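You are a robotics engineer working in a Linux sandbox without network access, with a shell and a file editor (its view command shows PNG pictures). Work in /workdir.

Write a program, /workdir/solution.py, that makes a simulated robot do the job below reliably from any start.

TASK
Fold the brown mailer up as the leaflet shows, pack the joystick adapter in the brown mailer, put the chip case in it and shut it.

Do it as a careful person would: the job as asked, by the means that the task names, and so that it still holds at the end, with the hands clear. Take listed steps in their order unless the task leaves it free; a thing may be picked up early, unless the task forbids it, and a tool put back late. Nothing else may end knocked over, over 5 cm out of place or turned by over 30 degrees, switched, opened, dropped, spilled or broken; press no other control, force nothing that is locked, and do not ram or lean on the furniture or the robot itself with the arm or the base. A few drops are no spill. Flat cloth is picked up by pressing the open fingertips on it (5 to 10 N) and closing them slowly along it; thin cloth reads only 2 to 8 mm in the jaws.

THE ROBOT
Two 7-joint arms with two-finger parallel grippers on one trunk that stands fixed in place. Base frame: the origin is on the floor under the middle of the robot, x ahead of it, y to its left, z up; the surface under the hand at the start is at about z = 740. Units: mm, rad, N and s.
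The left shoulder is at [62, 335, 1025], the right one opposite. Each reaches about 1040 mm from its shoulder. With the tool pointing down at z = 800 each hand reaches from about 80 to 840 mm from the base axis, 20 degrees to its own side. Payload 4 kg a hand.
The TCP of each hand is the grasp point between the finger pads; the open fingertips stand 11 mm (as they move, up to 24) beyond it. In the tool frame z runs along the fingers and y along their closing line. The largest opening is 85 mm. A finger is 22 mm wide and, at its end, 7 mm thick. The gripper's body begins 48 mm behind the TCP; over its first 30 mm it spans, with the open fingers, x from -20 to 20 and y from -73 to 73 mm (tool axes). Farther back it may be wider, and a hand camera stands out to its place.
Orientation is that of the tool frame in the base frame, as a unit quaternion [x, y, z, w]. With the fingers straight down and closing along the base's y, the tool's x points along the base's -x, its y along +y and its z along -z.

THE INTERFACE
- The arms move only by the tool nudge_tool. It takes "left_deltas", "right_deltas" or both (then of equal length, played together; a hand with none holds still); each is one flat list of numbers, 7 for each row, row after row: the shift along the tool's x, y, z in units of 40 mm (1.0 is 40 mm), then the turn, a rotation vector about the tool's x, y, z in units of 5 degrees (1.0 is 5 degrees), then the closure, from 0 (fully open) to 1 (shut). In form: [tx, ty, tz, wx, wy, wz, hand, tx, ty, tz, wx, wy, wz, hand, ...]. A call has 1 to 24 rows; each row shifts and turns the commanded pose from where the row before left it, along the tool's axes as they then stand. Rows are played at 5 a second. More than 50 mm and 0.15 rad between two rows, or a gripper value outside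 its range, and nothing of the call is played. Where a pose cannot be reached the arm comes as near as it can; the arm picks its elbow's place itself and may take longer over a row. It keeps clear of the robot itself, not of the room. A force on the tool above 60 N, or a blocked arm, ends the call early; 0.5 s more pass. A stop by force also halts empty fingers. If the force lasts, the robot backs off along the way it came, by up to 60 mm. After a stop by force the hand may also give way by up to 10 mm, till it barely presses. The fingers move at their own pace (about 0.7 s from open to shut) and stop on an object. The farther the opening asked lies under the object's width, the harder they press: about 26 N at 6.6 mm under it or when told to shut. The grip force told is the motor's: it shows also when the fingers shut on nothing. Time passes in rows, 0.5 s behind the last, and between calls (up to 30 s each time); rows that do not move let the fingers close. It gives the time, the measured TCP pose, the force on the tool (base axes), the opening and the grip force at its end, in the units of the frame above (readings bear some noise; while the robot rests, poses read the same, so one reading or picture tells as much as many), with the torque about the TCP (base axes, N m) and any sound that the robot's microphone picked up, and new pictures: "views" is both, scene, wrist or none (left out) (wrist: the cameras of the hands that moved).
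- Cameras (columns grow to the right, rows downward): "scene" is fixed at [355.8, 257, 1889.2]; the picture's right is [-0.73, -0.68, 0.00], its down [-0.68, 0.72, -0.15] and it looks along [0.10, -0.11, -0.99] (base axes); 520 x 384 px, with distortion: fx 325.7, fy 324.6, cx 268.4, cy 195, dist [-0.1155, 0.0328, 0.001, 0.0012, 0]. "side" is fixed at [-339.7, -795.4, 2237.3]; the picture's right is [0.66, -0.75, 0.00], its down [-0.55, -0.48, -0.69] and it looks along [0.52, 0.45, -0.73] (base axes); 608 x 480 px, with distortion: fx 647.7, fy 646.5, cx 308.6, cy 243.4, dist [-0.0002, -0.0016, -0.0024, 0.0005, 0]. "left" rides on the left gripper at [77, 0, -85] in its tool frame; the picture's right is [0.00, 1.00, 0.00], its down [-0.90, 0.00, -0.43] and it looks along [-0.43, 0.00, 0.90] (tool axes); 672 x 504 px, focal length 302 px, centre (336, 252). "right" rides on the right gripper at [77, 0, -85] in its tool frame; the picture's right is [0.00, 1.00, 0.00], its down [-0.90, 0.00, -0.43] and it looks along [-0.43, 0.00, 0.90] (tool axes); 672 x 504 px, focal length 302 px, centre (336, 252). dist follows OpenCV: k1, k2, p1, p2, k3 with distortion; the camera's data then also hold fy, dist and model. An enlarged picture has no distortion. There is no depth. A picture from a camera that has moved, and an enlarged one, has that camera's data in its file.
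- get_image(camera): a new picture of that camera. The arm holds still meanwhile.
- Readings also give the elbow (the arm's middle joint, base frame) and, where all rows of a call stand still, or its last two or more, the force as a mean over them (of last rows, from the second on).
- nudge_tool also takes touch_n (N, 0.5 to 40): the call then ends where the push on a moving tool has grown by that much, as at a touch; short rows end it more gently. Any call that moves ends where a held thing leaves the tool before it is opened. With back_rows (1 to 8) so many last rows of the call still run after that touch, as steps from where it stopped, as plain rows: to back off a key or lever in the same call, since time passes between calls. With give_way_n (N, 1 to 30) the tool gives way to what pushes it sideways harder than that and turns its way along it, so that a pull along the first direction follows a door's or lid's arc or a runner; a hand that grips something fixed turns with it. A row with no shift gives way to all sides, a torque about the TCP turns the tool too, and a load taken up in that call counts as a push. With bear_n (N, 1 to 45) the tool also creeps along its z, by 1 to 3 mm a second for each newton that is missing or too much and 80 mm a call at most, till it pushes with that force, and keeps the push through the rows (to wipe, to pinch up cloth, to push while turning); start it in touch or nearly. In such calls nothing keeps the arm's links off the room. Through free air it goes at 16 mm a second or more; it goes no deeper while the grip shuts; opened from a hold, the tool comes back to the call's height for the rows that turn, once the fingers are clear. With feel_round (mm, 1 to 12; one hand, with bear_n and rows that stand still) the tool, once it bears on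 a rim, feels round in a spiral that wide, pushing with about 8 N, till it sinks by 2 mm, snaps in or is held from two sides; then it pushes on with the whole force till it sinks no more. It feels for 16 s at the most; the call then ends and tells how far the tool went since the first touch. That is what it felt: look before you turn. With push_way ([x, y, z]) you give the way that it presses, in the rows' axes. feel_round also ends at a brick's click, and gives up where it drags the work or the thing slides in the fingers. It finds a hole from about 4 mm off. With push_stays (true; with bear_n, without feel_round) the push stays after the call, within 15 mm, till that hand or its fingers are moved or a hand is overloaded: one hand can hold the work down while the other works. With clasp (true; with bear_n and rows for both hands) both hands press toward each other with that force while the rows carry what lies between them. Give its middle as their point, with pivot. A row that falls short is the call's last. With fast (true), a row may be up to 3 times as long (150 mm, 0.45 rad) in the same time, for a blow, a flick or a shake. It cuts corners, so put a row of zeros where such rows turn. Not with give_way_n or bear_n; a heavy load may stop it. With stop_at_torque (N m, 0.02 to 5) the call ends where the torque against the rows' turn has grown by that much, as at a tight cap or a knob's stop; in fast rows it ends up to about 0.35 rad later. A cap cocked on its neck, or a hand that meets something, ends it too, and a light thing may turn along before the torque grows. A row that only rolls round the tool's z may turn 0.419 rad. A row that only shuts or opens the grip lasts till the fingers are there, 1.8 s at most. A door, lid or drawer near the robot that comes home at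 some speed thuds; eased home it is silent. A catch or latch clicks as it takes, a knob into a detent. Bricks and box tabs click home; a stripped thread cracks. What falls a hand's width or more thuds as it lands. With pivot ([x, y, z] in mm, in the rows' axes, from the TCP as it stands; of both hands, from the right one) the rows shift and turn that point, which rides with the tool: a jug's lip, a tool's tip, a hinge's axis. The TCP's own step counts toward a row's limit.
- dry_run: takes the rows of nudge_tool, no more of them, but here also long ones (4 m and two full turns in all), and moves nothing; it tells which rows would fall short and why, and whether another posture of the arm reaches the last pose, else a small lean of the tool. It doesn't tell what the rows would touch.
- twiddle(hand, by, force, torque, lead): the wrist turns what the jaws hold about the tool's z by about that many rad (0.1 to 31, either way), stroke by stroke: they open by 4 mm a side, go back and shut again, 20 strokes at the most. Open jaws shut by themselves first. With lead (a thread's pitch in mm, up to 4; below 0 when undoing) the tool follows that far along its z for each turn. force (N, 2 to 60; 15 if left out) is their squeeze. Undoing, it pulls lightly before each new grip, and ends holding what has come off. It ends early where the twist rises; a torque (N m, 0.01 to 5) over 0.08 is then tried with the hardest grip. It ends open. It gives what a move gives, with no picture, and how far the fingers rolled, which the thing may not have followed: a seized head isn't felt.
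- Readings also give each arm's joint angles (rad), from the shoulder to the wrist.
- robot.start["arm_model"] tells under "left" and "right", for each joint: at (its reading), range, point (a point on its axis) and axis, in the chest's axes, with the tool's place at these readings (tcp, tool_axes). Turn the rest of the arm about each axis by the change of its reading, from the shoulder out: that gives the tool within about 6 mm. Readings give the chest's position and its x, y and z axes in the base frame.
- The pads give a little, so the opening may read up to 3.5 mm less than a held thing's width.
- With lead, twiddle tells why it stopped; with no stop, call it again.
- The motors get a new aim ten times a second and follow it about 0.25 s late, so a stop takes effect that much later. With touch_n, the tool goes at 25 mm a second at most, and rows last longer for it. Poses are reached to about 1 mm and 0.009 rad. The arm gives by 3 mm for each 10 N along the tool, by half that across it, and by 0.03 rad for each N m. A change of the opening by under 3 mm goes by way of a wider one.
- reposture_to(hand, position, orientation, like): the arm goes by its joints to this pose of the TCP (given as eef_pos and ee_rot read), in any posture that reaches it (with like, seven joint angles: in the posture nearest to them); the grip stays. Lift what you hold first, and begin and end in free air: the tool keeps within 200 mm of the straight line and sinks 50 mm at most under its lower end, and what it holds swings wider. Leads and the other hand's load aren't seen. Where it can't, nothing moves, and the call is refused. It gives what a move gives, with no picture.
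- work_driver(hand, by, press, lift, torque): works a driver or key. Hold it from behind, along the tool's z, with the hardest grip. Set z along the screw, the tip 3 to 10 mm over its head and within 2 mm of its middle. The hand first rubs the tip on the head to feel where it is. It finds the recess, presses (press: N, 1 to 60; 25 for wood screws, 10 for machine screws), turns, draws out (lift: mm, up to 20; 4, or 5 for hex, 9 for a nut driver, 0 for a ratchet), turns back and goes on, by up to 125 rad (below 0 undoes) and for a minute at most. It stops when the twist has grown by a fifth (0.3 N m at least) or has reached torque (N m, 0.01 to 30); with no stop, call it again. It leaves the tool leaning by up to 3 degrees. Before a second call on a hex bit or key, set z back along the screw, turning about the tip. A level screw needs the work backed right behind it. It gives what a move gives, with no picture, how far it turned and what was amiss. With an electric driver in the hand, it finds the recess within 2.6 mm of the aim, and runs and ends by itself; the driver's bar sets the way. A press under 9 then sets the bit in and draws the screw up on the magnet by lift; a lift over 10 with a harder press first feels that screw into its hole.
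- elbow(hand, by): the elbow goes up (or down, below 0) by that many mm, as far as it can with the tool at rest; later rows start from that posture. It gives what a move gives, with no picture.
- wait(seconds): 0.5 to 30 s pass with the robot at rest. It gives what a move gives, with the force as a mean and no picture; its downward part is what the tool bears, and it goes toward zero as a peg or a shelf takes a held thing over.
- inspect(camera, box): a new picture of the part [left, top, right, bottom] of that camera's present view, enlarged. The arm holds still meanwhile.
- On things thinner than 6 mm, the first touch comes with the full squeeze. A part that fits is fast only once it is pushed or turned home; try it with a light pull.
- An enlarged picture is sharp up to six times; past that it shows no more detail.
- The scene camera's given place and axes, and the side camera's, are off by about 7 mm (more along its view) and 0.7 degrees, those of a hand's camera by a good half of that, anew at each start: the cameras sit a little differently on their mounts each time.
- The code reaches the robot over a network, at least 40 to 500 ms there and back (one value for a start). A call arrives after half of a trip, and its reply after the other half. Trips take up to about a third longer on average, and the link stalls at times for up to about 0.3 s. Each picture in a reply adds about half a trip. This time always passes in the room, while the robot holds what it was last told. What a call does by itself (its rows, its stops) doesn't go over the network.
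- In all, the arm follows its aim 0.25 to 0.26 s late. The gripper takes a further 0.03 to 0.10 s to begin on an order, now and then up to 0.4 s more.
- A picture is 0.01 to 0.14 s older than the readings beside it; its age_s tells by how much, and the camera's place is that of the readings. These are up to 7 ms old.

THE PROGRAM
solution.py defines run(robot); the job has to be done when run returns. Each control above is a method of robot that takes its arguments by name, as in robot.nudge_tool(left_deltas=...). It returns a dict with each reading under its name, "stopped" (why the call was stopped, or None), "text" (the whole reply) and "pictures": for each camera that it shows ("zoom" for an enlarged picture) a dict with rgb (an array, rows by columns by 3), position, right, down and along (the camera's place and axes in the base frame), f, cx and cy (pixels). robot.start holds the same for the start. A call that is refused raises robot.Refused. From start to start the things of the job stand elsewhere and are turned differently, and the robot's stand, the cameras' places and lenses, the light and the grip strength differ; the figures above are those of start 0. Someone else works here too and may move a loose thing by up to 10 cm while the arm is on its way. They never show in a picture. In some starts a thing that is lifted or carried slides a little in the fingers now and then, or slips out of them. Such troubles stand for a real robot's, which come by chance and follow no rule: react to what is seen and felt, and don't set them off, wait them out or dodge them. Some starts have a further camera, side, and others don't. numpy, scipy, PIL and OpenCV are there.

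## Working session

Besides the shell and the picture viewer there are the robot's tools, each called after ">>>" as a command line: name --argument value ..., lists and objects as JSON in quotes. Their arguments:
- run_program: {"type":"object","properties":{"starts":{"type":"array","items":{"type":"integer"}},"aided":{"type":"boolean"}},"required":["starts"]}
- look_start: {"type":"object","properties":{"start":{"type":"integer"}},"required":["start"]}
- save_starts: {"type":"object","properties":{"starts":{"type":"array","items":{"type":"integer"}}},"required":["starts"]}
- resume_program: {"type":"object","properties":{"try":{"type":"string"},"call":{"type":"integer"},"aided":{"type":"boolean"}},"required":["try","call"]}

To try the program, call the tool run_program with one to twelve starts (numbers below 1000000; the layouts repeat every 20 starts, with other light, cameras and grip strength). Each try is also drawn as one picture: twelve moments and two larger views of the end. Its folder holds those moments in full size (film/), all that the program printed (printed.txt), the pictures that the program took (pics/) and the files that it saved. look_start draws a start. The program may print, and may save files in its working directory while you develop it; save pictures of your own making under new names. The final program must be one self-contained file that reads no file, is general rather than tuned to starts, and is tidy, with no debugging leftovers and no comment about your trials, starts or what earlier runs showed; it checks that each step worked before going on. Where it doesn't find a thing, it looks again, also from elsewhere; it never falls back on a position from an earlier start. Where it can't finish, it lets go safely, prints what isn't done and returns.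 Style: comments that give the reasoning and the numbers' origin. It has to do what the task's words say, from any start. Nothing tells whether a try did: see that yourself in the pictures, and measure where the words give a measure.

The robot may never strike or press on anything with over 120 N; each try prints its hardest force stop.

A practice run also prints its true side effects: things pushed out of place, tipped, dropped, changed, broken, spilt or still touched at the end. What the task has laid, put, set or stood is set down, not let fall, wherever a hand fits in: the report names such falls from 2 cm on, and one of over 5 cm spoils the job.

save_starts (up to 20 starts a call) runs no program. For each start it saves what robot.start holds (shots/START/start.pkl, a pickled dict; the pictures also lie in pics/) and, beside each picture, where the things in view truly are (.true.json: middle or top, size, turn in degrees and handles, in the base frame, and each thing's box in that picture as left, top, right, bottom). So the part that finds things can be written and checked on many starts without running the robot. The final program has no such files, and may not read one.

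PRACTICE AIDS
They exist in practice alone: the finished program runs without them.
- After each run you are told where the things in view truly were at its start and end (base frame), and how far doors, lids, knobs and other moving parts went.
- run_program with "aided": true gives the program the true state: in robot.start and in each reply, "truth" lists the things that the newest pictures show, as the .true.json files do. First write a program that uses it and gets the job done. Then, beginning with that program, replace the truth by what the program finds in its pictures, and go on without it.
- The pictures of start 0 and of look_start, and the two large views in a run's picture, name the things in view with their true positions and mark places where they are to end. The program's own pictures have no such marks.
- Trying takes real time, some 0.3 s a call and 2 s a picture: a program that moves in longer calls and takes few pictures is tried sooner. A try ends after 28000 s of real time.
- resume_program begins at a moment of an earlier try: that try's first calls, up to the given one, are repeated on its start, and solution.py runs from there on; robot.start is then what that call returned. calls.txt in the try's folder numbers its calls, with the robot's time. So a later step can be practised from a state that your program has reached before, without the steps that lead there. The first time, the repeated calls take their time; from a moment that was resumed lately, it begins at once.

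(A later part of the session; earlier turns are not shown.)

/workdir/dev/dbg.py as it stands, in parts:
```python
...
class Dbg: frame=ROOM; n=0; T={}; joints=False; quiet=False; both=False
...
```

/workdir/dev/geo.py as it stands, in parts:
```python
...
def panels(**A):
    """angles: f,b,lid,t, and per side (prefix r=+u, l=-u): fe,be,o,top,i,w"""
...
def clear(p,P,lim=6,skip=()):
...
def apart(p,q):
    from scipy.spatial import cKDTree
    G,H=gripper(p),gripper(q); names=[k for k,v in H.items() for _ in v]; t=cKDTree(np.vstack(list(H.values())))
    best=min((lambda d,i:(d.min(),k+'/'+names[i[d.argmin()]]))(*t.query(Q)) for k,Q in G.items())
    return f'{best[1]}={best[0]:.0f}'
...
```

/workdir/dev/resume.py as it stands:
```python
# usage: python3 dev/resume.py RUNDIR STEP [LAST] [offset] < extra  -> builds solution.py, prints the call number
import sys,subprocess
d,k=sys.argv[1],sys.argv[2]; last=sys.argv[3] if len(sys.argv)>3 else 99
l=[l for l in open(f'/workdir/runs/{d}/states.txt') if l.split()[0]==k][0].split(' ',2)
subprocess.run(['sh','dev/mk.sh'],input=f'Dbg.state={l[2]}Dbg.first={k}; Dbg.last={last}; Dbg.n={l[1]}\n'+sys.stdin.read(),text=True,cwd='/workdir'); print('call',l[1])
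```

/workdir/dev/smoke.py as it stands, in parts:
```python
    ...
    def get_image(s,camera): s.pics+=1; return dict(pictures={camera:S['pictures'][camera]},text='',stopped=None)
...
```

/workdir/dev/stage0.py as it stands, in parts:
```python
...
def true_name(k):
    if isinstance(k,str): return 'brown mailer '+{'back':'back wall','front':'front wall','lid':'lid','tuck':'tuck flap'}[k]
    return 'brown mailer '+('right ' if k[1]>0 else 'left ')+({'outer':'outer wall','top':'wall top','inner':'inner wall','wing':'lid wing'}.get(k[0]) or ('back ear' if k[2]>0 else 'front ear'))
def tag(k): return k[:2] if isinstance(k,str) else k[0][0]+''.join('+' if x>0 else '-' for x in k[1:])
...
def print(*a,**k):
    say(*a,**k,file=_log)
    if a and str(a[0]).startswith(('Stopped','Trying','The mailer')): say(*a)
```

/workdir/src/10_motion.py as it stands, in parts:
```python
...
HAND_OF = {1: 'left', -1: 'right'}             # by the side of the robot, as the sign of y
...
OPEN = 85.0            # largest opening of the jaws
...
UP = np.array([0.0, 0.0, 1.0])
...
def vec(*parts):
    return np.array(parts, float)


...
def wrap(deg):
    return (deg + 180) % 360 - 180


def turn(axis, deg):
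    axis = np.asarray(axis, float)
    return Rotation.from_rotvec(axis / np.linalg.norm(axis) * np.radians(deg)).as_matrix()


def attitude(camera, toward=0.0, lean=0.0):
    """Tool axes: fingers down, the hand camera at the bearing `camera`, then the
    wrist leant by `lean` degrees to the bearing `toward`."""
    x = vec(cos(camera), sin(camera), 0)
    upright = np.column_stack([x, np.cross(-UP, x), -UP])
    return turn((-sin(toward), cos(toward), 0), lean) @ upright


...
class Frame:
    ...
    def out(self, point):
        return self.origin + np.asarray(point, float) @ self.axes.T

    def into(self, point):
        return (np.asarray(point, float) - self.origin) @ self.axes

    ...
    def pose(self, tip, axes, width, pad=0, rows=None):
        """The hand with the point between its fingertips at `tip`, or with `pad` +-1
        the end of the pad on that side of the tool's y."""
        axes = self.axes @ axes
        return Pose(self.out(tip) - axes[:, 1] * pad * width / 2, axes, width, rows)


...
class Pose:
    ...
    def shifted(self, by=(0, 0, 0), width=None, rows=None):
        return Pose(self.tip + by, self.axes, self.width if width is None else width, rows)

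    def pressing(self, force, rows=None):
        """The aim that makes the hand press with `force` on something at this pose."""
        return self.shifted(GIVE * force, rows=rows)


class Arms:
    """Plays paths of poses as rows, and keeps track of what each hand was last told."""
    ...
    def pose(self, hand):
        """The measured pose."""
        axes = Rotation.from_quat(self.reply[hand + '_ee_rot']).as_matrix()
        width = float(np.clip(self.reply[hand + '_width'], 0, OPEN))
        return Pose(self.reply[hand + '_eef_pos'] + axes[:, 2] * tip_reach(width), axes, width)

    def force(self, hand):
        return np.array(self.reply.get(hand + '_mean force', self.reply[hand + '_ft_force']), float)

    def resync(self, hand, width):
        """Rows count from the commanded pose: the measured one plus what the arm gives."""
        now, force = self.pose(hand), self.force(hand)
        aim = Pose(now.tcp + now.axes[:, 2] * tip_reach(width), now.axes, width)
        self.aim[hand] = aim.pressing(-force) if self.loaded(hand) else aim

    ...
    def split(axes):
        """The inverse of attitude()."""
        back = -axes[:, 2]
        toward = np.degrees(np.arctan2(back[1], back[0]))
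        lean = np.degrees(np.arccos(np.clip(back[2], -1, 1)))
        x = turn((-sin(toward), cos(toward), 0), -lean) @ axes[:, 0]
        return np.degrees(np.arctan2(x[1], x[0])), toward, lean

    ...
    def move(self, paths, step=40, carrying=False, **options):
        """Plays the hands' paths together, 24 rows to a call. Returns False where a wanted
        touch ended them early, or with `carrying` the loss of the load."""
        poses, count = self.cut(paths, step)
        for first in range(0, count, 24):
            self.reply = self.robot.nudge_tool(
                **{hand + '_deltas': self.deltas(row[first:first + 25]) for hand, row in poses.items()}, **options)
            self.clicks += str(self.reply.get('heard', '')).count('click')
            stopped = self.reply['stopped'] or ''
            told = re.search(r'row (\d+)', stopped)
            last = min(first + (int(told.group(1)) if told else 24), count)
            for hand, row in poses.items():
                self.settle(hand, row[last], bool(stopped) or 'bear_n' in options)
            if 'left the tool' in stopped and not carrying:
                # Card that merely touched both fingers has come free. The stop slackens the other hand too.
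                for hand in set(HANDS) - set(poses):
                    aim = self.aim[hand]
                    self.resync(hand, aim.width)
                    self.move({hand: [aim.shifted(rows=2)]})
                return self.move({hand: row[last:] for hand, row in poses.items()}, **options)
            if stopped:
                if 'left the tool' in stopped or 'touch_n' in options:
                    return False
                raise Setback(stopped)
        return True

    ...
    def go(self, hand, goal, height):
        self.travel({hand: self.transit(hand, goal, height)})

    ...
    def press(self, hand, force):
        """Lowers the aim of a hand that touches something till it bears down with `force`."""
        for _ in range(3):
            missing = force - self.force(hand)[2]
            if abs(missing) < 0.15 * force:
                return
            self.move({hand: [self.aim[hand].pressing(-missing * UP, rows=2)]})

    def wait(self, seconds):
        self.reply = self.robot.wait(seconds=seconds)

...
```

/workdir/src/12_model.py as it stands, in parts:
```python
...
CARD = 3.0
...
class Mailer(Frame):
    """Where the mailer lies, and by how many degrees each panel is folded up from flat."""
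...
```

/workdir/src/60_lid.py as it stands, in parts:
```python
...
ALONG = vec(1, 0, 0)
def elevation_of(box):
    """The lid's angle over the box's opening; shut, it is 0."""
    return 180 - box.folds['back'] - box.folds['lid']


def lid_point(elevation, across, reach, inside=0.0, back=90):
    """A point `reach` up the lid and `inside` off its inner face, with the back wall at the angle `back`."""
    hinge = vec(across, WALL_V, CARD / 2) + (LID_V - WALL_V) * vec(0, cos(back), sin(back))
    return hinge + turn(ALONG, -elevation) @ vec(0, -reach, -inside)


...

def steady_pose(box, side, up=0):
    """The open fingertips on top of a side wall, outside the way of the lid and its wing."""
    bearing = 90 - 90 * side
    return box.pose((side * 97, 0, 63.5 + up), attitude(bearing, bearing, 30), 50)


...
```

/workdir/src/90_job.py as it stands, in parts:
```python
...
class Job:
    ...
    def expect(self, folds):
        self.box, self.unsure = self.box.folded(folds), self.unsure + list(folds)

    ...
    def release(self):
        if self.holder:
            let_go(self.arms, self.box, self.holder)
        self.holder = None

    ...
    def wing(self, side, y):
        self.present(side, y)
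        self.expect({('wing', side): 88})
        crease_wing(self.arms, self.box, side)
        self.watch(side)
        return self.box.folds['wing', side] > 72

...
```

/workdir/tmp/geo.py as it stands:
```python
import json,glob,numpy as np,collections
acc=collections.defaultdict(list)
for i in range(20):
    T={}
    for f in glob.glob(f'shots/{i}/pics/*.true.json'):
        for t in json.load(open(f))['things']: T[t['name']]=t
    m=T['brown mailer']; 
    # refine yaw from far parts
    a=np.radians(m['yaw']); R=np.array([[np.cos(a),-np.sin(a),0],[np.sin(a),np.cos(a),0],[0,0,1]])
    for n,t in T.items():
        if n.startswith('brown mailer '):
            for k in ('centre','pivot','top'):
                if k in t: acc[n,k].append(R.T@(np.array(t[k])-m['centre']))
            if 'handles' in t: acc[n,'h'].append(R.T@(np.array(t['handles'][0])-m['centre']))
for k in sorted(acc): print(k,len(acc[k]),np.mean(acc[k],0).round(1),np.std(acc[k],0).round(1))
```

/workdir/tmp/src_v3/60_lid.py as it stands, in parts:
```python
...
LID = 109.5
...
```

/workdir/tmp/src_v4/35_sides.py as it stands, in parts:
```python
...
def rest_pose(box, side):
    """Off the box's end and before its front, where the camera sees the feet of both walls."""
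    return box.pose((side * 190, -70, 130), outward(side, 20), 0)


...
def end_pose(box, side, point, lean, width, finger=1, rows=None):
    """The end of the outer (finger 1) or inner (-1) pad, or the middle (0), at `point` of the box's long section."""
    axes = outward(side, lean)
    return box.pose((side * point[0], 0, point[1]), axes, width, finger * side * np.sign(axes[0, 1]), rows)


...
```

```bash
cd /workdir
for s in 0 3 5 8 9 10 2 6 7; do echo "--- $s"; sed -n '/== 15 .* try 0/,/== 15 .* try 1/p' runs/052_start$s/log.txt | grep -E "^@|shut_lid .* r |STOP" | grep -v '~' | sed -E 's/ cpu[0-9.]+//; s/ shut_lid [0-9]+s r//; s/ ey-?[0-9]+//' | cut -c1-150 | head -8; done
```

```text
--- 0
@31 481,-12,89.8 s0.94 err[-0.6  0.9] -0.2 fr=90/90 ba=89 li=-4/-4 tu=57/57
#323 [-30.5 -24.1 150.2] d[-0.5  1.3 -0.7] e1 F[ 0.2 -0.1  1.6] w85.0   
#324 [-30.5 -27.  107.7] d[-0.5 -4.2  2.9] e1 F[ 0.7 -3.7  3.3] w35.0   
#325 [-31.6 -30.5  84.8] d[-2.2 -3.6  2.6] e0 F[-0.3 -3.6  2.6] w36.5   
#326 [-30.  -57.4  50.6] d[ 0.  -1.7  1.1] e0 F[-0.1 -0.5  4.2] w70.3   
#330 [-29.4 -69.7  49.7] d[ 0.6 -0.   3.5] e0 F[0.2 4.3 7.9] w71.9   
#331 [-29.5 -70.   49.7]  F[-0.2  4.   8.1] w71.9   
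#332 [-29.5 -67.4 185. ] d[ 0.5  2.4 -1.2] e0 F[-0.1  0.1 -0.6] w70.0   
--- 3
@31 479,-7,90.0 s0.92 err[1.6 0. ] 0.0 fr=90/90 ba=91 li=-14/-14 tu=56/57
#315 [-30.  -26.3 152.8] d[-0.  -1.   1.9] e0 F[-0.8  1.5  2.2] w85.0   
#316 [-30.6 -28.4 108. ] d[-0.6 -5.6  3.2] e1 F[ 1.2 -3.6  3.8] w34.7   
#317 [-31.  -30.8  86.2] d[-1.6 -5.4  4.2] e0 F[ 0.1 -4.9  5.3] w36.0   
#318 [-30.7 -58.3  51.1] d[-0.7 -2.5  1.7] e0 F[0.  0.  2.6] w70.2   
#322 [-29.1 -68.8  49.7] d[0.9 0.9 5.3] e1 F[1.1 4.6 8.3] w71.6   
#323 [-29.2 -69.   49.6]  F[0.5 4.6 9. ] w71.6   
#324 [-30.1 -71.1 184.9] d[-0.1 -1.4  0.5] e0 F[0.1 0.7 0.5] w70.0   
--- 5
@28 480,-7,90.2 s0.91 err[2. 0.] 0.2 fr=90/88 ba=91 li=-12/-12 tu=57/57
#298 [-30.6 -24.  152.5] d[-0.6  1.3  1.6] e0 F[-0.4  1.5  1.8] w85.0   
#299 [-30.  -27.2 106.4] d[-0.  -4.4  1.6] e0 F[ 0.5 -3.4  3.1] w34.8   
#300 [-30.7 -30.7  86.3] d[-0.7 -4.   2.8] e1 F[-0.2 -4.6  4.3] w36.0   
#301 [-30.6 -57.6  50.9] d[-0.6 -1.9  1.4] e0 F[ 0.2 -0.2  2.7] w70.4   
#304 [-29.8 -69.1  49.7] d[0.2 0.7 3.7] e1 F[0.9 3.8 8.1] w71.1   
#305 [-29.9 -69.3  49.7]  F[0.1 3.7 7.6] w71.1   
#306 [-30.6 -70.4 185.3] d[-0.6 -0.7 -0.6] e0 F[ 0.   0.1 -0.3] w70.2   
--- 8
@31 496,-6,90.0 s0.88 err[-0.4 -1.1] 0.0 fr=90/90 ba=90 li=-12/-14 tu=55/56
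#330 [-30.3 -23.3 151.6] d[-0.3  2.1  0.7] e0 F[2.2 1.8 2.1] w85.0   
#331 [-31.9 -25.1 106.8] d[-1.9 -2.3  1.9] e1 F[-0.2 -3.3  3. ] w35.2   
#332 [-30.3 -31.2  85.8] d[-2.3 -2.5  2.6] e1 F[-2.3 -4.7  4.9] w36.5   
#333 [-30.6 -55.2  50.7] d[-0.6  0.5  1.3] e0 F[ 0.3 -0.6  2.9] w70.9   
#337 [-29.  -66.4  49.7] d[1.  3.3 4.9] e1 F[-0.2  4.   8.9] w72.1   
#338 [-29.  -66.7  49.8]  F[-0.2  4.   9.3] w72.1   
#339 [-29.4 -69.3 184.5] d[ 0.6  0.4 -0.4] e0 F[ 0.1  0.5 -0.9] w70.4   
--- 9
@29 451,-9,90.0 s0.94 err[0.4 0.7] -0.0 fr=90/90 ba=91 li=-3/-4 tu=55/56
#318 [-31.1 -25.1 152.9] d[-1.1  0.3  2. ] e0 F[-1.1  2.5  0.5] w85.0   
#319 [-31.  -25.7 109.1] d[-1.  -3.   4.2] e1 F[ 0.4 -3.6  3.1] w36.0   
#320 [-29.6 -31.1  82.3] d[-0.6 -3.   1.4] e0 F[-0.9 -2.6  4.1] w36.7   
#321 [-30.4 -56.2  51. ] d[-0.4 -0.5  1.5] e0 F[ 0.1 -1.5  2.6] w70.7   
#325 [-29.2 -67.7  49.8] d[0.8 2.1 5.2] e1 F[0.4 3.7 6.5] w72.1   
#326 [-29.3 -68.1  49.7]  F[0.2 3.5 6.4] w72.1   
#327 [-31.2 -68.3 185.1] d[-1.2  1.4  0.4] e0 F[0.3 0.  0.3] w70.7   
--- 10
@30 480,-14,90.0 s0.94 err[0.6 0.4] -0.0 fr=90/90 ba=90 li=-4/-4 tu=56/57
#344 [-30.5 -25.3 151.2] d[-0.5  0.1  0.3] e0 F[-0.3  1.1  1.8] w85.0   
#345 [-30.3 -26.2 107.4] d[-0.3 -3.5  2.5] e1 F[-0.1 -3.8  3.3] w36.0   
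#346 [-30.5 -30.8  85.6] d[-0.8 -3.2  3. ] e0 F[ 0.7 -3.9  2.9] w36.2   
#347 [-30.5 -56.7  50.8] d[-0.5 -1.   1.3] e0 F[ 0.8 -0.9  2.5] w70.7   
#350 [-29.7 -68.4  49.2] d[0.3 1.3 3.2] e1 F[-0.1  4.5  8.6] w72.7   
#351 [-29.8 -68.6  49.3]  F[-0.   4.2  8.3] w72.7   
#352 [-30.7 -70.1 186.4] d[-0.7 -0.4  0.3] e0 F[ 0.3 -0.3  0.5] w70.3   
--- 2
@33 481,-8,90.0 s0.93 err[0.1 0.3] -0.0 fr=90/89 ba=91 li=-14/-14 tu=57/57
#355 [-31.6 -23.2 150. ] d[-1.6  2.1 -0.9] e1 F[-0.1  1.5  2.7] w85.0   
#356 STOP ['right_deltas'] stopped in row 19 (left hand): the held thing left the tool; the commanded pose is now the measured one [-1.2, 1.1, 1.6] [1
#358 STOP ['right_deltas'] stopped in row 3 (right hand): the held thing left the tool; the commanded pose is now the measured one [-0.3, 1.5, 3.7] [1
#360 [-31.8 -25.  107.2] d[-1.8 -2.2  2.4] e0 F[-1.3 -2.1  2.5] w35.6   
#361 [-31.  -29.4  93.7] d[-2.7 -0.6 10.9] e0 F[-4.6  1.5 18.2] w38.8   
#362 [-30.4 -57.6  57.5] d[-0.4 -1.9  8. ] e1 F[-1.  -0.7 10.1] w72.3   
#363 [-29.7 -68.2  56.8] d[0.3 1.6 7.3] e1 F[-1.4  4.   9.2] w73.1   
--- 6
@31 481,-11,90.0 s0.91 err[-0.4 -0.3] 0.0 fr=90/90 ba=92 li=-15/-14 tu=56/56
#322 [-29.7 -24.4 151.5] d[0.3 1.  0.5] e0 F[-0.7  1.6  2.2] w85.0   
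#323 STOP ['right_deltas'] stopped in row 3 (left hand): the held thing left the tool; the commanded pose is now the measured one [-0.7, -0.8, 1.3] [-
#325 [-28.3 -24.2 109. ] d[ 1.7 -1.5  4.2] e1 F[ 0.4 -3.2  4.4] w34.0   
#326 [-29.  -31.4  85.3] d[ 2.8 -1.8  4.3] e1 F[ 1.7 -3.2  5.7] w34.8   
#327 [-30.3 -57.5  56.7] d[-0.3 -1.8  7.3] e0 F[ 0.   1.  13.2] w71.5   
#329 [-30.4 -68.5  56.4] d[-0.4  1.2  5.3] e1 F[-0.9  4.4 10.9] w71.6   
#330 [-30.5 -68.6  56.3]  F[-1.1  3.8 10.7] w71.6   
--- 7
@31 480,-11,90.3 s0.95 err[ 0.9 -0.1] 0.3 fr=90/90 ba=91 li=-14/-14 tu=56/56
#321 [-28.6 -24.  152. ] d[1.4 1.3 1. ] e1 F[0.2 1.9 2.3] w85.0   
#322 STOP ['right_deltas'] stopped in row 3 (left hand): the held thing left the tool; the commanded pose is now the measured one [0.2, 0.5, 1.4] [0.3
#324 [-28.3 -23.3 107.1] d[ 1.7 -0.5  2.3] e0 F[ 0.  -1.   2.7] w35.7   
#325 [-30.3 -22.3 244.5] d[-0.3  0.4 -0.3] e0 F[-0.7  0.8  0.7] w70.6   
@32 464,-19,89.5 s0.96 err[ 1.4 -0. ] -0.5 fr=90/90 ba=93 li=26/28 tu=58/56
```

```bash
cd /workdir && for s in 1 7; do echo "--- $s"; sed -n '/== 15 .* try 0/,$p' runs/052_start$s/log.txt | grep -E "^@|^==|shut_lid|press|STOP" | grep -v '~' | sed -E 's/ cpu[0-9.]+//; s/ shut_lid [0-9]+s//; s/ ey-?[0-9]+//; s/the held thing left the tool; the commanded pose is now the measured one/HELD/; s/ +$//' | cut -c1-130 | head -$([ $s = 1 ] && echo 48 || echo 16); done
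```

```text
--- 1
== 15 shut the lid try 0 #305 594s
@29 481,-6,90.0 s0.93 err[0.7 1.2] 0.0 fr=90/90 ba=91 li=-3/-3 tu=55/55
#315 l [97.3 -0.8 60.2] d[ 0.3 -0.8  5.5] e1 F[ 2.6  2.3 12.2] w51.4
#316 press 612s l [97.5 -0.8 60. ] d[ 0.5 -0.8  7.6] e1 F[ 0.8  1.1 15.2] w50.7
#317 press 613s l [97.6 -0.9 60. ] d[ 0.6 -0.9  8.7] e1 F[ 0.5  0.7 17.4] w51.0
#319 r [-28.8 -25.1 151.8] d[1.2 0.3 0.8] e0 F[-1.1  2.1  0.7] w85.0
#320 STOP ['right_deltas'] stopped in row 16 (right hand): HELD [1.0, 0.1, -0.4] [1.6, -0.1, 1.8]
#322 STOP ['right_deltas'] stopped in row 3 (right hand): HELD [-0.2, 0.8, 2.7] [2.0, 0.1, 2.4]
#324 STOP ['right_deltas'] stopped in row 3 (right hand): HELD [0.6, 0.6, 3.7] [1.1, 0.6, 1.2]
#326 r [-30.7 -25.4 106.5] d[-0.7 -2.7  1.7] e0 F[-2.9 -2.7  2.4] w35.5
#327 r [-28.2 -31.1  85.2] d[ 1.2 -2.7  1.8] e0 F[-2.7 -2.2  2.4] w36.1
#328 r [-29.3 -57.8  56.4] d[ 0.7 -2.1  7. ] e1 F[-0.2  1.3  9.9] w73.1
#329 r [-28.6 -69.3  56.1] d[1.4 0.4 6.7] e1 F[-1.2  4.7 10.5] w73.1
#330 l [98.  -0.1 58.7]  F[ 1.2 -0.8  4.2] w50.1
#330 r [-28.6 -69.5  56. ]  F[-2.3  4.3 10.6] w73.1
#331 r [-28.3 -70.1 190.5] d[ 1.7 -0.3  1. ] e0 F[0.7 0.6 0.1] w70.4
#332 l [96.8  0.4 88.6] d[-0.2  0.4  7.3] e0 F[0.4 0.5 0.8] w49.2
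@30 481,-11,95.2 s0.98 err[1.1 1.5] 0.2 fr=90/90 ba=92 li=53/53 tu=44/44
== 15 shut the lid try 1 #340 659s
@31 481,-11,95.4 s0.96 err[1.  1.6] 0.4 fr=90/90 ba=92 li=53/53 tu=44/44
#349 l [97.7  0.5 60.5] d[0.7 0.5 5.8] e0 F[1.4 0.8 7.2] w50.4
#350 press 673s l [96.9  0.1 60.1] d[-0.1  0.1  9.7] e1 F[ 0.5  0.8 16.3] w52.1
#352 r [-29.6 -58.5  95.4] d[ 0.4  1.2 -1. ] e0 F[0.8 1.1 0.8] w85.0
#353 r [-31.  -25.1 105.7] d[-1.  -2.4  0.9] e1 F[-1.3 -3.7  1.4] w35.6
#354 r [-30.1 -33.2  87. ] d[-1.  -4.6  2.8] e1 F[-2.3 -5.1  4.6] w35.6
#355 r [-29.2 -57.5  57.4] d[ 0.8 -1.8  7.9] e0 F[-2.3 -0.2 13.3] w73.7
#356 STOP ['right_deltas'] stopped in row 2 (right hand): HELD [0.9, 0.7, 1.5] [1.7, 0.6, 1.2]
#358 press 693s r [-29.4 -56.3  56.8] d[ 0.6 -0.6  5.7] e0 F[-0.2 -0.7  9.4] w72.6
#359 r [-29.3 -68.4  56.2] d[0.7 1.3 5. ] e0 F[-1.4  3.6  8.1] w73.1
#360 l [96.2 -0.5 59. ]  F[ 0.8 -0.7 15.2] w51.4
#360 r [-29.4 -68.6  56.2]  F[-0.8  3.6  8.2] w73.1
#361 r [-30.1 -68.4 189.1] d[-0.1  1.3 -2. ] e1 F[-0.3 -0.2 -0.7] w70.7
#362 STOP ['left_deltas'] stopped in row 3 (left hand): HELD [-0.8, 0.9, 0.5] [-0.7, 0.7, -0.2]
#364 l [97.   1.  80.3] d[ 0.   1.  -0.1] e0 F[ 0.7 -0.3 -0.4] w49.5
@32 483,-14,96.2 s0.96 err[0.4 0.6] 0.2 fr=90/91 ba=91 li=55/56 tu=44/44
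== 15 shut the lid try 2 #372 718s
@33 483,-14,96.2 s0.95 err[0.4 0.8] 0.2 fr=90/91 ba=92 li=55/56 tu=44/44
#381 l [96.6 -0.4 60.4] d[-0.4 -0.4  5.7] e1 F[ 1.2  1.8 11.2] w51.4
#382 press 731s l [96.9 -0.5 60.4] d[-0.1 -0.5  8.4] e1 F[ 0.4  2.1 15.2] w51.9
#383 press 732s l [96.4 -0.5 60.3] d[-0.6 -0.5  9.5] e1 F[ 2.9  1.3 17.5] w51.7
#385 r [-28.9 -59.7  94.8] d[ 1.1  0.3 -0.5] e0 F[-0.4 -0.4  1.2] w84.8
#386 r [-32.1 -25.8 105.5] d[-2.1 -3.1  0.7] e1 F[-0.8 -3.5  1.5] w35.0
#387 r [-30.7 -29.8  94. ] d[-2.8 -1.8  9.5] e0 F[-2.9  0.  15.1] w37.9
#388 r [-30.9 -58.1  60.2] d[-0.9 -2.4 10.7] e0 F[-2.1  1.3 15.6] w73.2
#389 press 753s r [-31.1 -57.9  60.3] d[-1.1 -2.2  8.2] e0 F[-1.9  1.3 11.7] w72.4
#390 press 754s r [-31.1 -58.   60.3] d[-1.1 -2.3  7.1] e0 F[-1.6  0.2 12.3] w72.4
#391 press 755s r [-31.1 -57.9  60.4] d[-1.1 -2.2  5.9] e0 F[-1.1  0.1  9.2] w72.0
#392 STOP ['right_deltas'] stopped in row 5 (right hand): HELD [-0.3, 1.0, 1.8] [1.1, -0.8, -0.4]
--- 7
== 15 shut the lid try 0 #307 617s
@31 480,-11,90.3 s0.95 err[ 0.9 -0.1] 0.3 fr=90/90 ba=91 li=-14/-14 tu=56/56
#317 l [97.4 -0.4 60.6] d[ 0.4 -0.4  5.9] e1 F[ 0.1  0.8 10.3] w50.9
#318 press 635s l [98.9 -0.2 58.3] d[ 1.9 -0.2  6.7] e1 F[ 2.   4.2 13.7] w54.7
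#319 press 636s l [98.  -0.3 58.1] d[ 1.  -0.3  8.2] e1 F[ 2.6  2.6 15.5] w50.7
#321 r [-28.6 -24.  152. ] d[1.4 1.3 1. ] e1 F[0.2 1.9 2.3] w85.0
#322 STOP ['right_deltas'] stopped in row 3 (left hand): HELD [0.2, 0.5, 1.4] [0.3, -0.4, 1.3]
#324 r [-28.3 -23.3 107.1] d[ 1.7 -0.5  2.3] e0 F[ 0.  -1.   2.7] w35.7
#325 r [-30.3 -22.3 244.5] d[-0.3  0.4 -0.3] e0 F[-0.7  0.8  0.7] w70.6
#326 l [96.8 -0.7 79.7] d[-0.5 -1.5 -0.5] e0 F[0.2 0.7 0.2] w49.8
@32 464,-19,89.5 s0.96 err[ 1.4 -0. ] -0.5 fr=90/90 ba=93 li=26/28 tu=58/56
== 15 shut the lid try 1 #334 668s
@33 465,-19,89.7 s0.93 err[ 1.3 -0.6] -0.3 fr=90/90 ba=92 li=26/28 tu=58/56
#343 l [96.3 -1.1 60.7] d[-0.7 -1.1  6. ] e1 F[ 1.4  1.9 13.7] w50.4
#344 press 683s l [95.8 -1.2 60.6] d[-1.2 -1.2  7.6] e1 F[ 1.4  1.3 17. ] w50.8
#346 r [-29.8 -35.9 139.3] d[ 0.2  0.2 -0.6] e0 F[-0.5  1.8  1.4] w85.0
```

```bash
cd /workdir && ls runs/052_start1/film | head -20; ls runs/052_start1/pics | tail -12; grep -E "^15 " runs/052_start1/states.txt | cut -c1-60; sed -n '/== 15 .* try 3/,$p' runs/052_start1/log.txt | grep -E "^@|^==|shut_lid|press|STOP" | grep -v '~' | sed -E 's/ cpu[0-9.]+//; s/ shut_lid [0-9]+s//; s/ ey-?[0-9]+//; s/the held thing left the tool; the commanded pose is now the measured one/HELD/; s/ +$//' | cut -c1-130; grep -E "^@" runs/052_start1/log.txt | sed -n '26,29p' | cut -c1-150
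```

```text
00_0s.png
01_46s.png
02_69s.png
03_106s.png
04_143s.png
05_212s.png
06_267s.png
07_372s.png
08_461s.png
09_636s.png
10_746s.png
11_851s.png
453_right.json
453_right.png
455_right.json
455_right.png
458_right.json
458_right.png
461_right.json
461_right.png
489_right.json
489_right.png
491_right.json
491_right.png
15 305 {'box': (480.32, -5.63, 90.11), 'folds': {'front': 90
== 15 shut the lid try 3 #407 781s
@35 484,-15,95.9 s0.93 err[0.9 1.4] -0.1 fr=90/85 ba=92 li=56/57 tu=44/44
#416 l [95.  -0.5 61.7] d[-2.  -0.5  7. ] e1 F[1.5 3.2 9.4] w50.8
#417 press 796s l [95.5 -1.  61.3] d[-1.5 -1.  10. ] e1 F[ 1.3  1.8 19.9] w51.9
#419 r [-29.2 -55.6  96.1] d[0.8 4.3 0.8] e0 F[-0.7  0.3  0.5] w85.0
#420 r [-30.6 -24.3 106.6] d[-0.6 -1.6  1.8] e1 F[-0.2 -3.4  1.7] w36.1
#421 r [-28.6 -33.   93.5] d[ 0.7 -3.5 10.2] e1 F[-2.  -2.7 14.6] w39.2
#422 r [-30.3 -56.4  60.3] d[-0.3 -0.6 10.8] e1 F[-1.9 -0.4 16.8] w73.2
#423 press 816s r [-30.3 -56.3  60.3] d[-0.3 -0.6  7.7] e1 F[-0.8  0.5 13.9] w72.7
#424 press 817s r [-30.3 -56.3  60.4] d[-0.3 -0.6  5.9] e1 F[-2.2  0.7 10.9] w72.7
#425 press 818s r [-30.7 -56.1  60.6] d[-0.7 -0.4  5.3] e1 F[ 0.  -0.7  9.2] w72.1
#426 STOP ['right_deltas'] stopped in row 4 (right hand): HELD [-4.9, 0.6, 6.1] [1.7, 0.1, 2.0]
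#428 r [-28.9 -68.3  58.6] d[1.1 1.5 3.3] e1 F[-2.   4.1  6.9] w72.1
#429 l [96.5 -2.  59.8]  F[ 1.1 -0.1 12.5] w51.0
#429 r [-28.9 -68.6  58.5]  F[-1.   4.2  6.6] w72.1
#430 r [-30.9 -67.5 196.7] d[-0.9  2.2  1.4] e0 F[ 0.2 -0.   0. ] w69.5
#431 STOP ['left_deltas'] stopped in row 3 (left hand): HELD [0.1, 0.0, 0.5] [-0.3, 0.2, -0.2]
#433 l [97.   0.2 81.4] d[-0.   0.2  0.1] e0 F[-0.6 -0.5  0.2] w49.8
@36 482,-16,95.0 s0.90 err[0.8 1.4] 0.0 fr=90/85 ba=92 li=56/57 tu=44/44
@26 481,-131,89.7 s0.84 cpu0.4 err[-0.2  0.2] -0.3 fr=90/90 ba=91/90 li=-4/-4 tu=55 w+=88
@27 480,-6,90.3 s0.95 cpu0.3 err[1.1 1.5] 0.3 fr=90/90 ba=90/90 li=-3/-4 tu=55
@28 480,-6,90.1 s0.96 cpu0.7 err[1.4 1.7] 0.1 fr=90/90 ba=90/90 li=-4/-4 tu=55 w-=88
@29 481,-6,90.0 s0.93 cpu0.2 err[0.7 1.2] 0.0 fr=90/90 ba=91 li=-3/-3 tu=55/55
```

View /workdir/runs/052_start1/film.png

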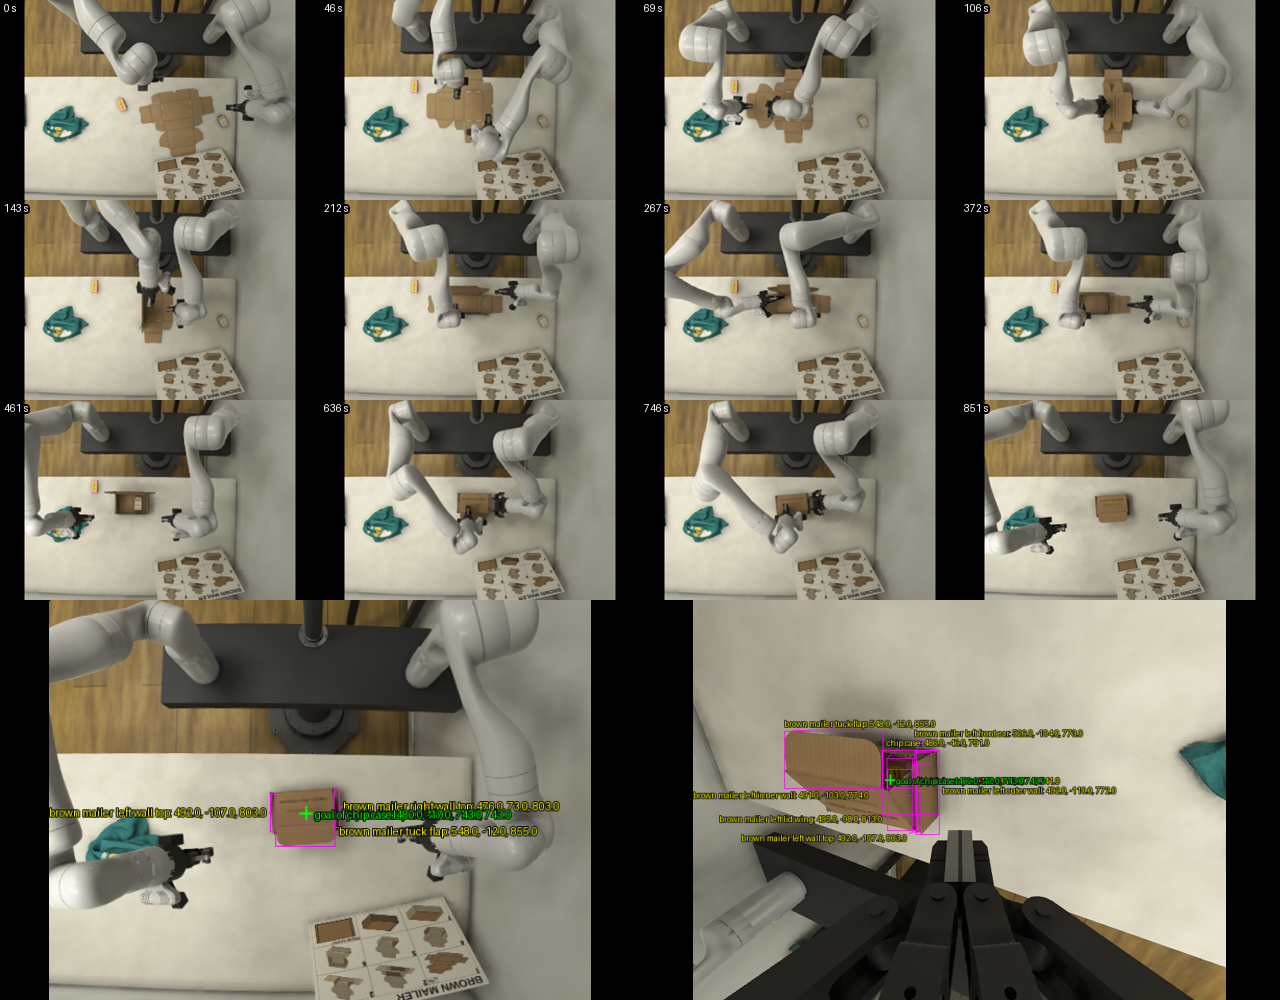

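```bash
cd /workdir && grep -nE "^def |^class " dev/geo.py; sed -n 1,12p dev/geo.py; grep -A12 "^def apart" dev/geo.py; grep -A14 "^def clear" dev/geo.py; grep -A6 "^def panels" dev/geo.py
```

```text
6:def _box(x0,x1,y0,y1,z0,z1,d=3.5):
11:def _link(p,q,hx,r):
15:def gripper(p):
24:def _rot(o,ax,a):
26:def panels(**A):
41:def _pdist(Q,T,poly):
46:def clear(p,P,lim=6,skip=()):
55:def apart(p,q):
60:def draw(scenes,views=((0,0),(90,0),(0,90)),S=1.3,c=(0,0,90),size=(420,360)):
# offline clearance model.  usage: exec after solution-like sources;  all in the mailer frame (use Frame(0,0,0))
import glob,itertools
for _f in sorted(glob.glob('/workdir/src/*.py')): exec(open(_f).read())
np.set_printoptions(precision=1,suppress=True,linewidth=200)
B=Frame(0,0,0)
def _box(x0,x1,y0,y1,z0,z1,d=3.5):
    g=[np.linspace(a,b,max(2,int(abs(b-a)/d)+1)) for a,b in((x0,x1),(y0,y1),(z0,z1))]
    I=np.stack(np.meshgrid(*[np.arange(len(a)) for a in g],indexing='ij'),-1).reshape(-1,3)
    s=np.any((I==0)|(I==[len(a)-1 for a in g]),1); I=I[s]
    return np.stack([g[k][I[:,k]] for k in range(3)],1)
def _link(p,q,hx,r):
    return np.array([(x,p[0]+(q[0]-p[0])*s+r*cos(a),p[1]+(q[1]-p[1])*s+r*sin(a)) for s in np.linspace(0,1,14) for x in(-hx,0,hx) for a in range(0,360,60)])
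def apart(p,q):
    from scipy.spatial import cKDTree
    G,H=gripper(p),gripper(q); names=[k for k,v in H.items() for _ in v]; t=cKDTree(np.vstack(list(H.values())))
    best=min((lambda d,i:(d.min(),k+'/'+names[i[d.argmin()]]))(*t.query(Q)) for k,Q in G.items())
    return f'{best[1]}={best[0]:.0f}'
def draw(scenes,views=((0,0),(90,0),(0,90)),S=1.3,c=(0,0,90),size=(420,360)):
    """scenes: list of (panels,[poses]); views: (azimuth of picture-right, elevation)"""
    rows=[]
    for P,poses in scenes:
        row=[]
        for az,el in views:
            im=np.full((size[1],size[0],3),255,'u1'); r=vec(cos(az),sin(az),0); up=vec(-sin(az)*sin(el),cos(az)*sin(el),cos(el))
            pr=lambda Q:np.stack([size[0]/2+S*(Q-c)@r,size[1]/2-S*(Q-c)@up],-1).round().astype(int)
def clear(p,P,lim=6,skip=()):
    G=gripper(p); o=[]
    for k,Q in G.items():
        if Q[:,2].min()<lim: o.append((Q[:,2].min(),k+':table'))
        for n,(T,poly) in P.items():
            if n in skip: continue
            d=_pdist(Q,T,poly).min()
            if d<lim: o.append((d,k+':'+n))
    return ' '.join(f'{k}={d:.0f}' for d,k in sorted(o))
def apart(p,q):
    from scipy.spatial import cKDTree
    G,H=gripper(p),gripper(q); names=[k for k,v in H.items() for _ in v]; t=cKDTree(np.vstack(list(H.values())))
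    best=min((lambda d,i:(d.min(),k+'/'+names[i[d.argmin()]]))(*t.query(Q)) for k,Q in G.items())
    return f'{best[1]}={best[0]:.0f}'
def draw(scenes,views=((0,0),(90,0),(0,90)),S=1.3,c=(0,0,90),size=(420,360)):
def panels(**A):
    """angles: f,b,lid,t, and per side (prefix r=+u, l=-u): fe,be,o,top,i,w"""
    g=lambda k:A.get(k,0); X=(1,0,0); Y=(0,1,0)
    Tf=_rot((0,-56.5),X,-g('f')); Tb=_rot((0,56.5),X,g('b')); Tl=Tb@_rot((0,117.5),X,g('lid')); Tt=Tl@_rot((0,227),X,g('t'))
    R=lambda a,b,c,d:[(a,c),(b,c),(b,d),(a,d)]
    P={'floor':(np.eye(4),R(-93,93,-56.5,56.5)),'f':(Tf,R(-90,90,-116.5,-56.5)),'b':(Tb,R(-90,90,56.5,117.5)),'lid':(Tl,R(-82,82,117.5,227)),
       't':(Tt,[(-77,227),(77,227),(77,265),(72,277),(60,282),(-60,282),(-72,277),(-77,265)])}
```

```bash
cd /workdir && cp -r src tmp/src_v5 && python3 - <<'E'
p='src/60_lid.py'; s=open(p).read()
a=s.index('def steady_pose')
s=s[:a]+'''def steady(arms, box, side):
    """Pins the box with the shut tips on a side wall's outer edge, out of the way of the lid and its wing."""
    hand, bearing = HAND_OF[side], 90 - 90 * side
    touch = box.pose((side * 96, 0, 63), attitude(bearing, bearing, 25), 0)
    arms.go(hand, touch.shifted(box.axes @ vec(side * 25, 0, 25)), 90)
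    arms.move({hand: [touch.shifted(8 * UP), touch.shifted(rows=2), touch.pressing(-15 * UP, rows=2)]})
    arms.move({hand: [arms.aim[hand].shifted(rows=8)]}, bear_n=28, push_way=list(touch.axes.T @ -UP), push_stays=True)


def straddle(box, side, elevation, tuck, width=None, lean=None, rows=None):
    """Jaws astride the lid's ridge: one pad's end on the lid, the other on the tuck flap, as
    near its edge as will clear the front wall. Width and lean follow from those two points
    unless they are given. While the lid is steep, the palm lets less of it into the jaws."""
    on_lid = lid_point(elevation, side * 30, LID - np.interp(elevation, (50, 80), (48, 31)), -CARD / 2)
    on_tuck = lid_point(elevation, side * 30, LID) + turn(ALONG, tuck - elevation) @ vec(0, -40, CARD / 2)
    span = on_lid - on_tuck
    axes = attitude(90 + 90 * side, 90, np.degrees(np.arctan2(-span[2], span[1])) if lean is None else lean)
    return box.pose(on_lid, axes, width or min(np.linalg.norm(span), OPEN), np.sign(axes[1, 1]), rows)


def shut_lid(arms, box, side):
    """Lowers the lid with one finger, bends the tuck flap in with the other till its edge
    is behind the front wall, and presses the lid home."""
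    hand, holder = HAND_OF[side], HAND_OF[-side]

    def at(*where, **how):
        return straddle(box, side, *where, **how)

    steady(arms, box, -side)
    # The flap bends only while the lid's own spring holds against the push: 20 degrees under its rest.
    tuck, top, low = box.folds['tuck'], elevation_of(box) + 11, np.clip(elevation_of(box) - 20, 15, 50)
    down = [at(e, tuck, OPEN, np.interp(e, (15, 50, 55, 80), (15, 40, 40, 22)))
            for e in np.linspace(top, low, int((top - low) / 5) + 2)]
    arms.go(hand, down[0].shifted(-75 * down[0].axes[:, 2]), 250)
    arms.move({hand: down}, step=15)
    # The flap's edge clears the front wall from 30 degrees up, and is behind it from a fold of 104 on.
    bend = [(low, tuck), (max(low - 4, 15), 76), (max(low - 8, 26), 90), (max(low - 12, 36), 103), (36, 117), (36, 117)]
    arms.move({hand: [at(*step, rows=3) for step in bend]})
    if arms.force(hand) @ box.axes[:, 1] < -1:         # the bent flap pushes back with about 3 N
        give = arms.aim[hand].tip - arms.pose(hand).tip
        arms.move({hand: [at(e, 117, rows=2).shifted(give) for e in (35, 29, 24, 24)]})
        if arms.force(hand)[2] < 9:                    # else its edge stands on the wall
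            arms.move({hand: [at(23, 0, 80, -15, rows=4)] + [at(e, 0, 80, -15, rows=2) for e in (16, 10, 5, -1, -4)]})
            arms.press(hand, 10)
            # A stroke to the front draws the back wall upright, should the push have leant it out.
            arms.move({hand: [arms.aim[hand].shifted(box.axes @ vec(0, -14, 0), rows=5)]})
            # The hinge's crease loses some of its spring while the lid is held down.
            arms.wait(6)
    arms.move({hand: [arms.aim[hand].shifted(140 * UP, 80, rows=9)]})
    arms.resync(holder, 0)
    arms.move({holder: [arms.aim[holder].shifted(40 * UP, rows=4)]})
'''
open(p,'w').write(s)
p='src/10_motion.py'; s=open(p).read()
a=s.index("                # Card that merely touched"); b=s.index("                return self.move({hand: row[last:]")
s=s[:a]+"                # Card that merely touched both fingers has come free.\n"+s[b:]
open(p,'w').write(s)
E
cat > tmp/g.py <<'E'
exec(open('/workdir/dev/geo.py').read())
M=Mailer(0,0,0)
H=M.pose((96,0,63),attitude(0,0,25),0)
def PP(e,t): 
    return panels(f=90,b=90,lid=90-e,t=t,**{s+k:v for s in 'rl' for k,v in dict(fe=90,be=90,o=90,top=82,i=98,w=88).items()})
for e,t,w,l in [(111,57,85,22),(100,57,85,22),(80,57,85,22),(65,57,85,33),(50,57,85,40),(50,57,None,None),(46,76,None,None),(42,90,None,None),(38,103,None,None),(36,117,None,None),(29,117,None,None),(24,117,None,None),(23,105,80,-15),(10,95,80,-15),(0,90,80,-15),(15,44,85,15),(15,44,None,None),(15,76,None,None),(26,90,None,None),(36,103,None,None)]:
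    p=straddle(M,-1,e,t,w,l); P=PP(e,t); sp=Arms.split(p.axes)
    print(e,t,f'w{p.width:.0f} lean{sp[2]*np.sign(sp[1]):.0f}',apart(p,H),'|',clear(p,P,4),'|',clear(H,P,5,skip=('ro','rtop')))
E
python3 tmp/g.py
```

```text
111 57 w85 lean22 cam/bbox=65 | palm:t=-0 pad-:lid=-0 pad-:t=1 | pad+:ri=3 pad-:ri=3
100 57 w85 lean22 cam/bbox=59 | pad-:lid=-0 | pad+:ri=3 pad-:ri=3
80 57 w85 lean22 cam/bbox=51 | pad-:lid=-0 | pad+:ri=3 pad-:ri=3
65 57 w85 lean33 cam/bbox=47 | pad-:lid=-0 pad+:t=2 | pad+:ri=3 pad-:ri=3 pad-:rw=4
50 57 w85 lean40 cam/bbox=40 | pad-:lid=0 | pad+:rw=1 pad-:rw=1 pad+:ri=3 pad-:ri=3
50 57 w79 lean24 cam/bbox=36 | pad+:t=-0 pad-:lid=0 | pad+:rw=1 pad-:rw=1 pad+:ri=3 pad-:ri=3
46 76 w71 lean12 cam/bbox=34 | pad+:t=-0 pad-:lid=-0 | pad+:rw=1 pad-:rw=1 pad+:ri=3 pad-:ri=3
42 90 w65 lean2 cam/bbox=33 | pad-:lid=0 pad+:t=0 | pad+:rw=1 pad-:rw=1 pad+:ri=3 pad-:ri=3
38 103 w57 lean-7 cam/bbox=31 | pad-:lid=-0 pad+:t=-0 | pad+:rw=1 pad-:rw=1 pad+:ri=3 pad-:ri=3
36 117 w49 lean-15 cam/bbox=30 | pad-:lid=-0 pad+:t=-0 | pad+:rw=1 pad-:rw=2 pad+:ri=3 pad-:ri=3
29 117 w49 lean-22 cam/bbox=32 | pad+:t=-0 pad-:lid=0 | pad+:rw=2 pad-:rw=2 pad+:ri=3 pad-:ri=3
24 117 w49 lean-27 cam/bbox=39 | pad-:lid=-0 pad+:t=0 back+:f=4 | pad+:rw=2 pad-:rw=2 pad+:ri=3 pad-:ri=3
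23 105 w80 lean-15 cam/bbox=36 | pad-:lid=-0 | pad+:rw=2 pad-:rw=2 pad+:ri=3 pad-:ri=3
10 95 w80 lean-15 cam/bbox=41 | pad-:lid=0 | pad+:rw=2 pad-:rw=2 pad+:ri=3 pad-:ri=3 pad-:lid=4
0 90 w80 lean-15 cam/bbox=44 | pad-:lid=-0 | pad+:ri=3 pad-:ri=3
15 44 w85 lean15 cam/bbox=26 | pad-:lid=-0 | pad+:rw=2 pad-:rw=2 pad+:ri=3 pad-:ri=3
15 44 w83 lean-5 cam/bbox=29 | pad+:t=-0 pad-:lid=-0 | pad+:rw=2 pad-:rw=2 pad+:ri=3 pad-:ri=3
15 76 w71 lean-19 cam/bbox=41 | pad+:t=-0 pad-:lid=-0 | pad+:rw=2 pad-:rw=2 pad+:ri=3 pad-:ri=3
26 90 w65 lean-14 cam/bbox=29 | pad-:lid=0 pad+:t=0 | pad+:rw=2 pad-:rw=2 pad+:ri=3 pad-:ri=3
36 103 w57 lean-9 cam/bbox=30 | pad+:t=-0 pad-:lid=-0 | pad+:rw=1 pad-:rw=2 pad+:ri=3 pad-:ri=3
```

```bash
cd /workdir && sed -i 's/touch = box.pose((side \* 96, 0, 63)/touch = box.pose((side * 98, 0, 62)/' src/60_lid.py && cat > tmp/lid2.py <<'E'
def tr(arms,label,cams=('side',)):
    Dbg.T={}
    for c in cams: arms.robot.get_image(camera=c)
    g=lambda k:Dbg.T.get(true_name(k),{}).get('now'); t=Dbg.T.get('brown mailer')
    s=' '.join(f'{tag(k)}={g(k):.1f}' for k in ('front','back','lid','tuck') if g(k) is not None)
    if None not in (g('back'),g('lid'),g('tuck')):
        e=180-g('back')-g('lid'); p=lid_point(e,0,LID,0,g('back'))+turn(ALONG,g('tuck')-e)@vec(0,-55,0); s+=f' e={e:.1f} tip{p[1:]}'
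    F=Dbg.frame
    print('TR',label,s,t and f"{F.into(t['centre'])[:2]} {wrap(t['yaw']-F.yaw):.1f}",'L',F.into(arms.pose('left').tip),arms.force('left')@F.axes,'R',arms.force('right')@F.axes)
_mv=Arms.move
def mv(a,paths,step=40,**kw):
    f=sys._getframe(1); r=_mv(a,paths,step,**kw)
    if f.f_code.co_name in('shut_lid','steady'): tr(a,f.f_code.co_name[:2]+str(len(list(paths.values())[0])))
    return r
Arms.move=mv
def provoke(j):
    arms=j.arms; j.release(); box=j.box; steady(arms,box,1)
    P=lambda z,w,rows=None: end_pose(box,-1,(90,z),0,w,0,rows).shifted(box.axes@vec(0,-38,0),rows=rows)
    arms.go('right',P(95,30),100); arms.move({'right':[P(48,30,3),P(48,0,1),P(48,0,4)]}); tr(arms,'pinched')
    w=arms.pose('right').width-2.5
    arms.move({'right':[P(48,w,3),P(95,w,10)]},carrying=True); tr(arms,'left it'); arms.wait(3); tr(arms,'later')
    arms.resync('left',0); arms.move({'left':[arms.aim['left'].shifted(40*UP)]}); arms.go('left',rest_pose(box,1),100)
def pop(j):
    arms=j.arms; j.release(); box=j.box; side=-1; hand,holder='right','left'
    steady(arms,box,1)
    def flat(e):
        axes = attitude(0, 90, np.interp(e,(20,60),(0,40)))
        return box.pose(lid_point(e, side * 30, LID - 31, -CARD / 2), axes, 0)
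    s=flat(110); arms.go(hand,s.shifted(-75*s.axes[:,2]),250)
    arms.move({hand:[flat(e) for e in range(110,0,-7)]},step=15); arms.wait(5); arms.resync(holder,0)
    arms.move({hand:[arms.aim[hand].shifted(90*UP)],holder:[arms.aim[holder].shifted(30*UP)]}); tr(arms,'popped')
    j.expect({'lid':54,'tuck':46})
E
(cat tmp/lid2.py; echo "Job.carry_out=lambda j,step:(provoke(j),print('RESULT',step()))") | python3 dev/resume.py 047_start4 15
```

```text
call 275
```

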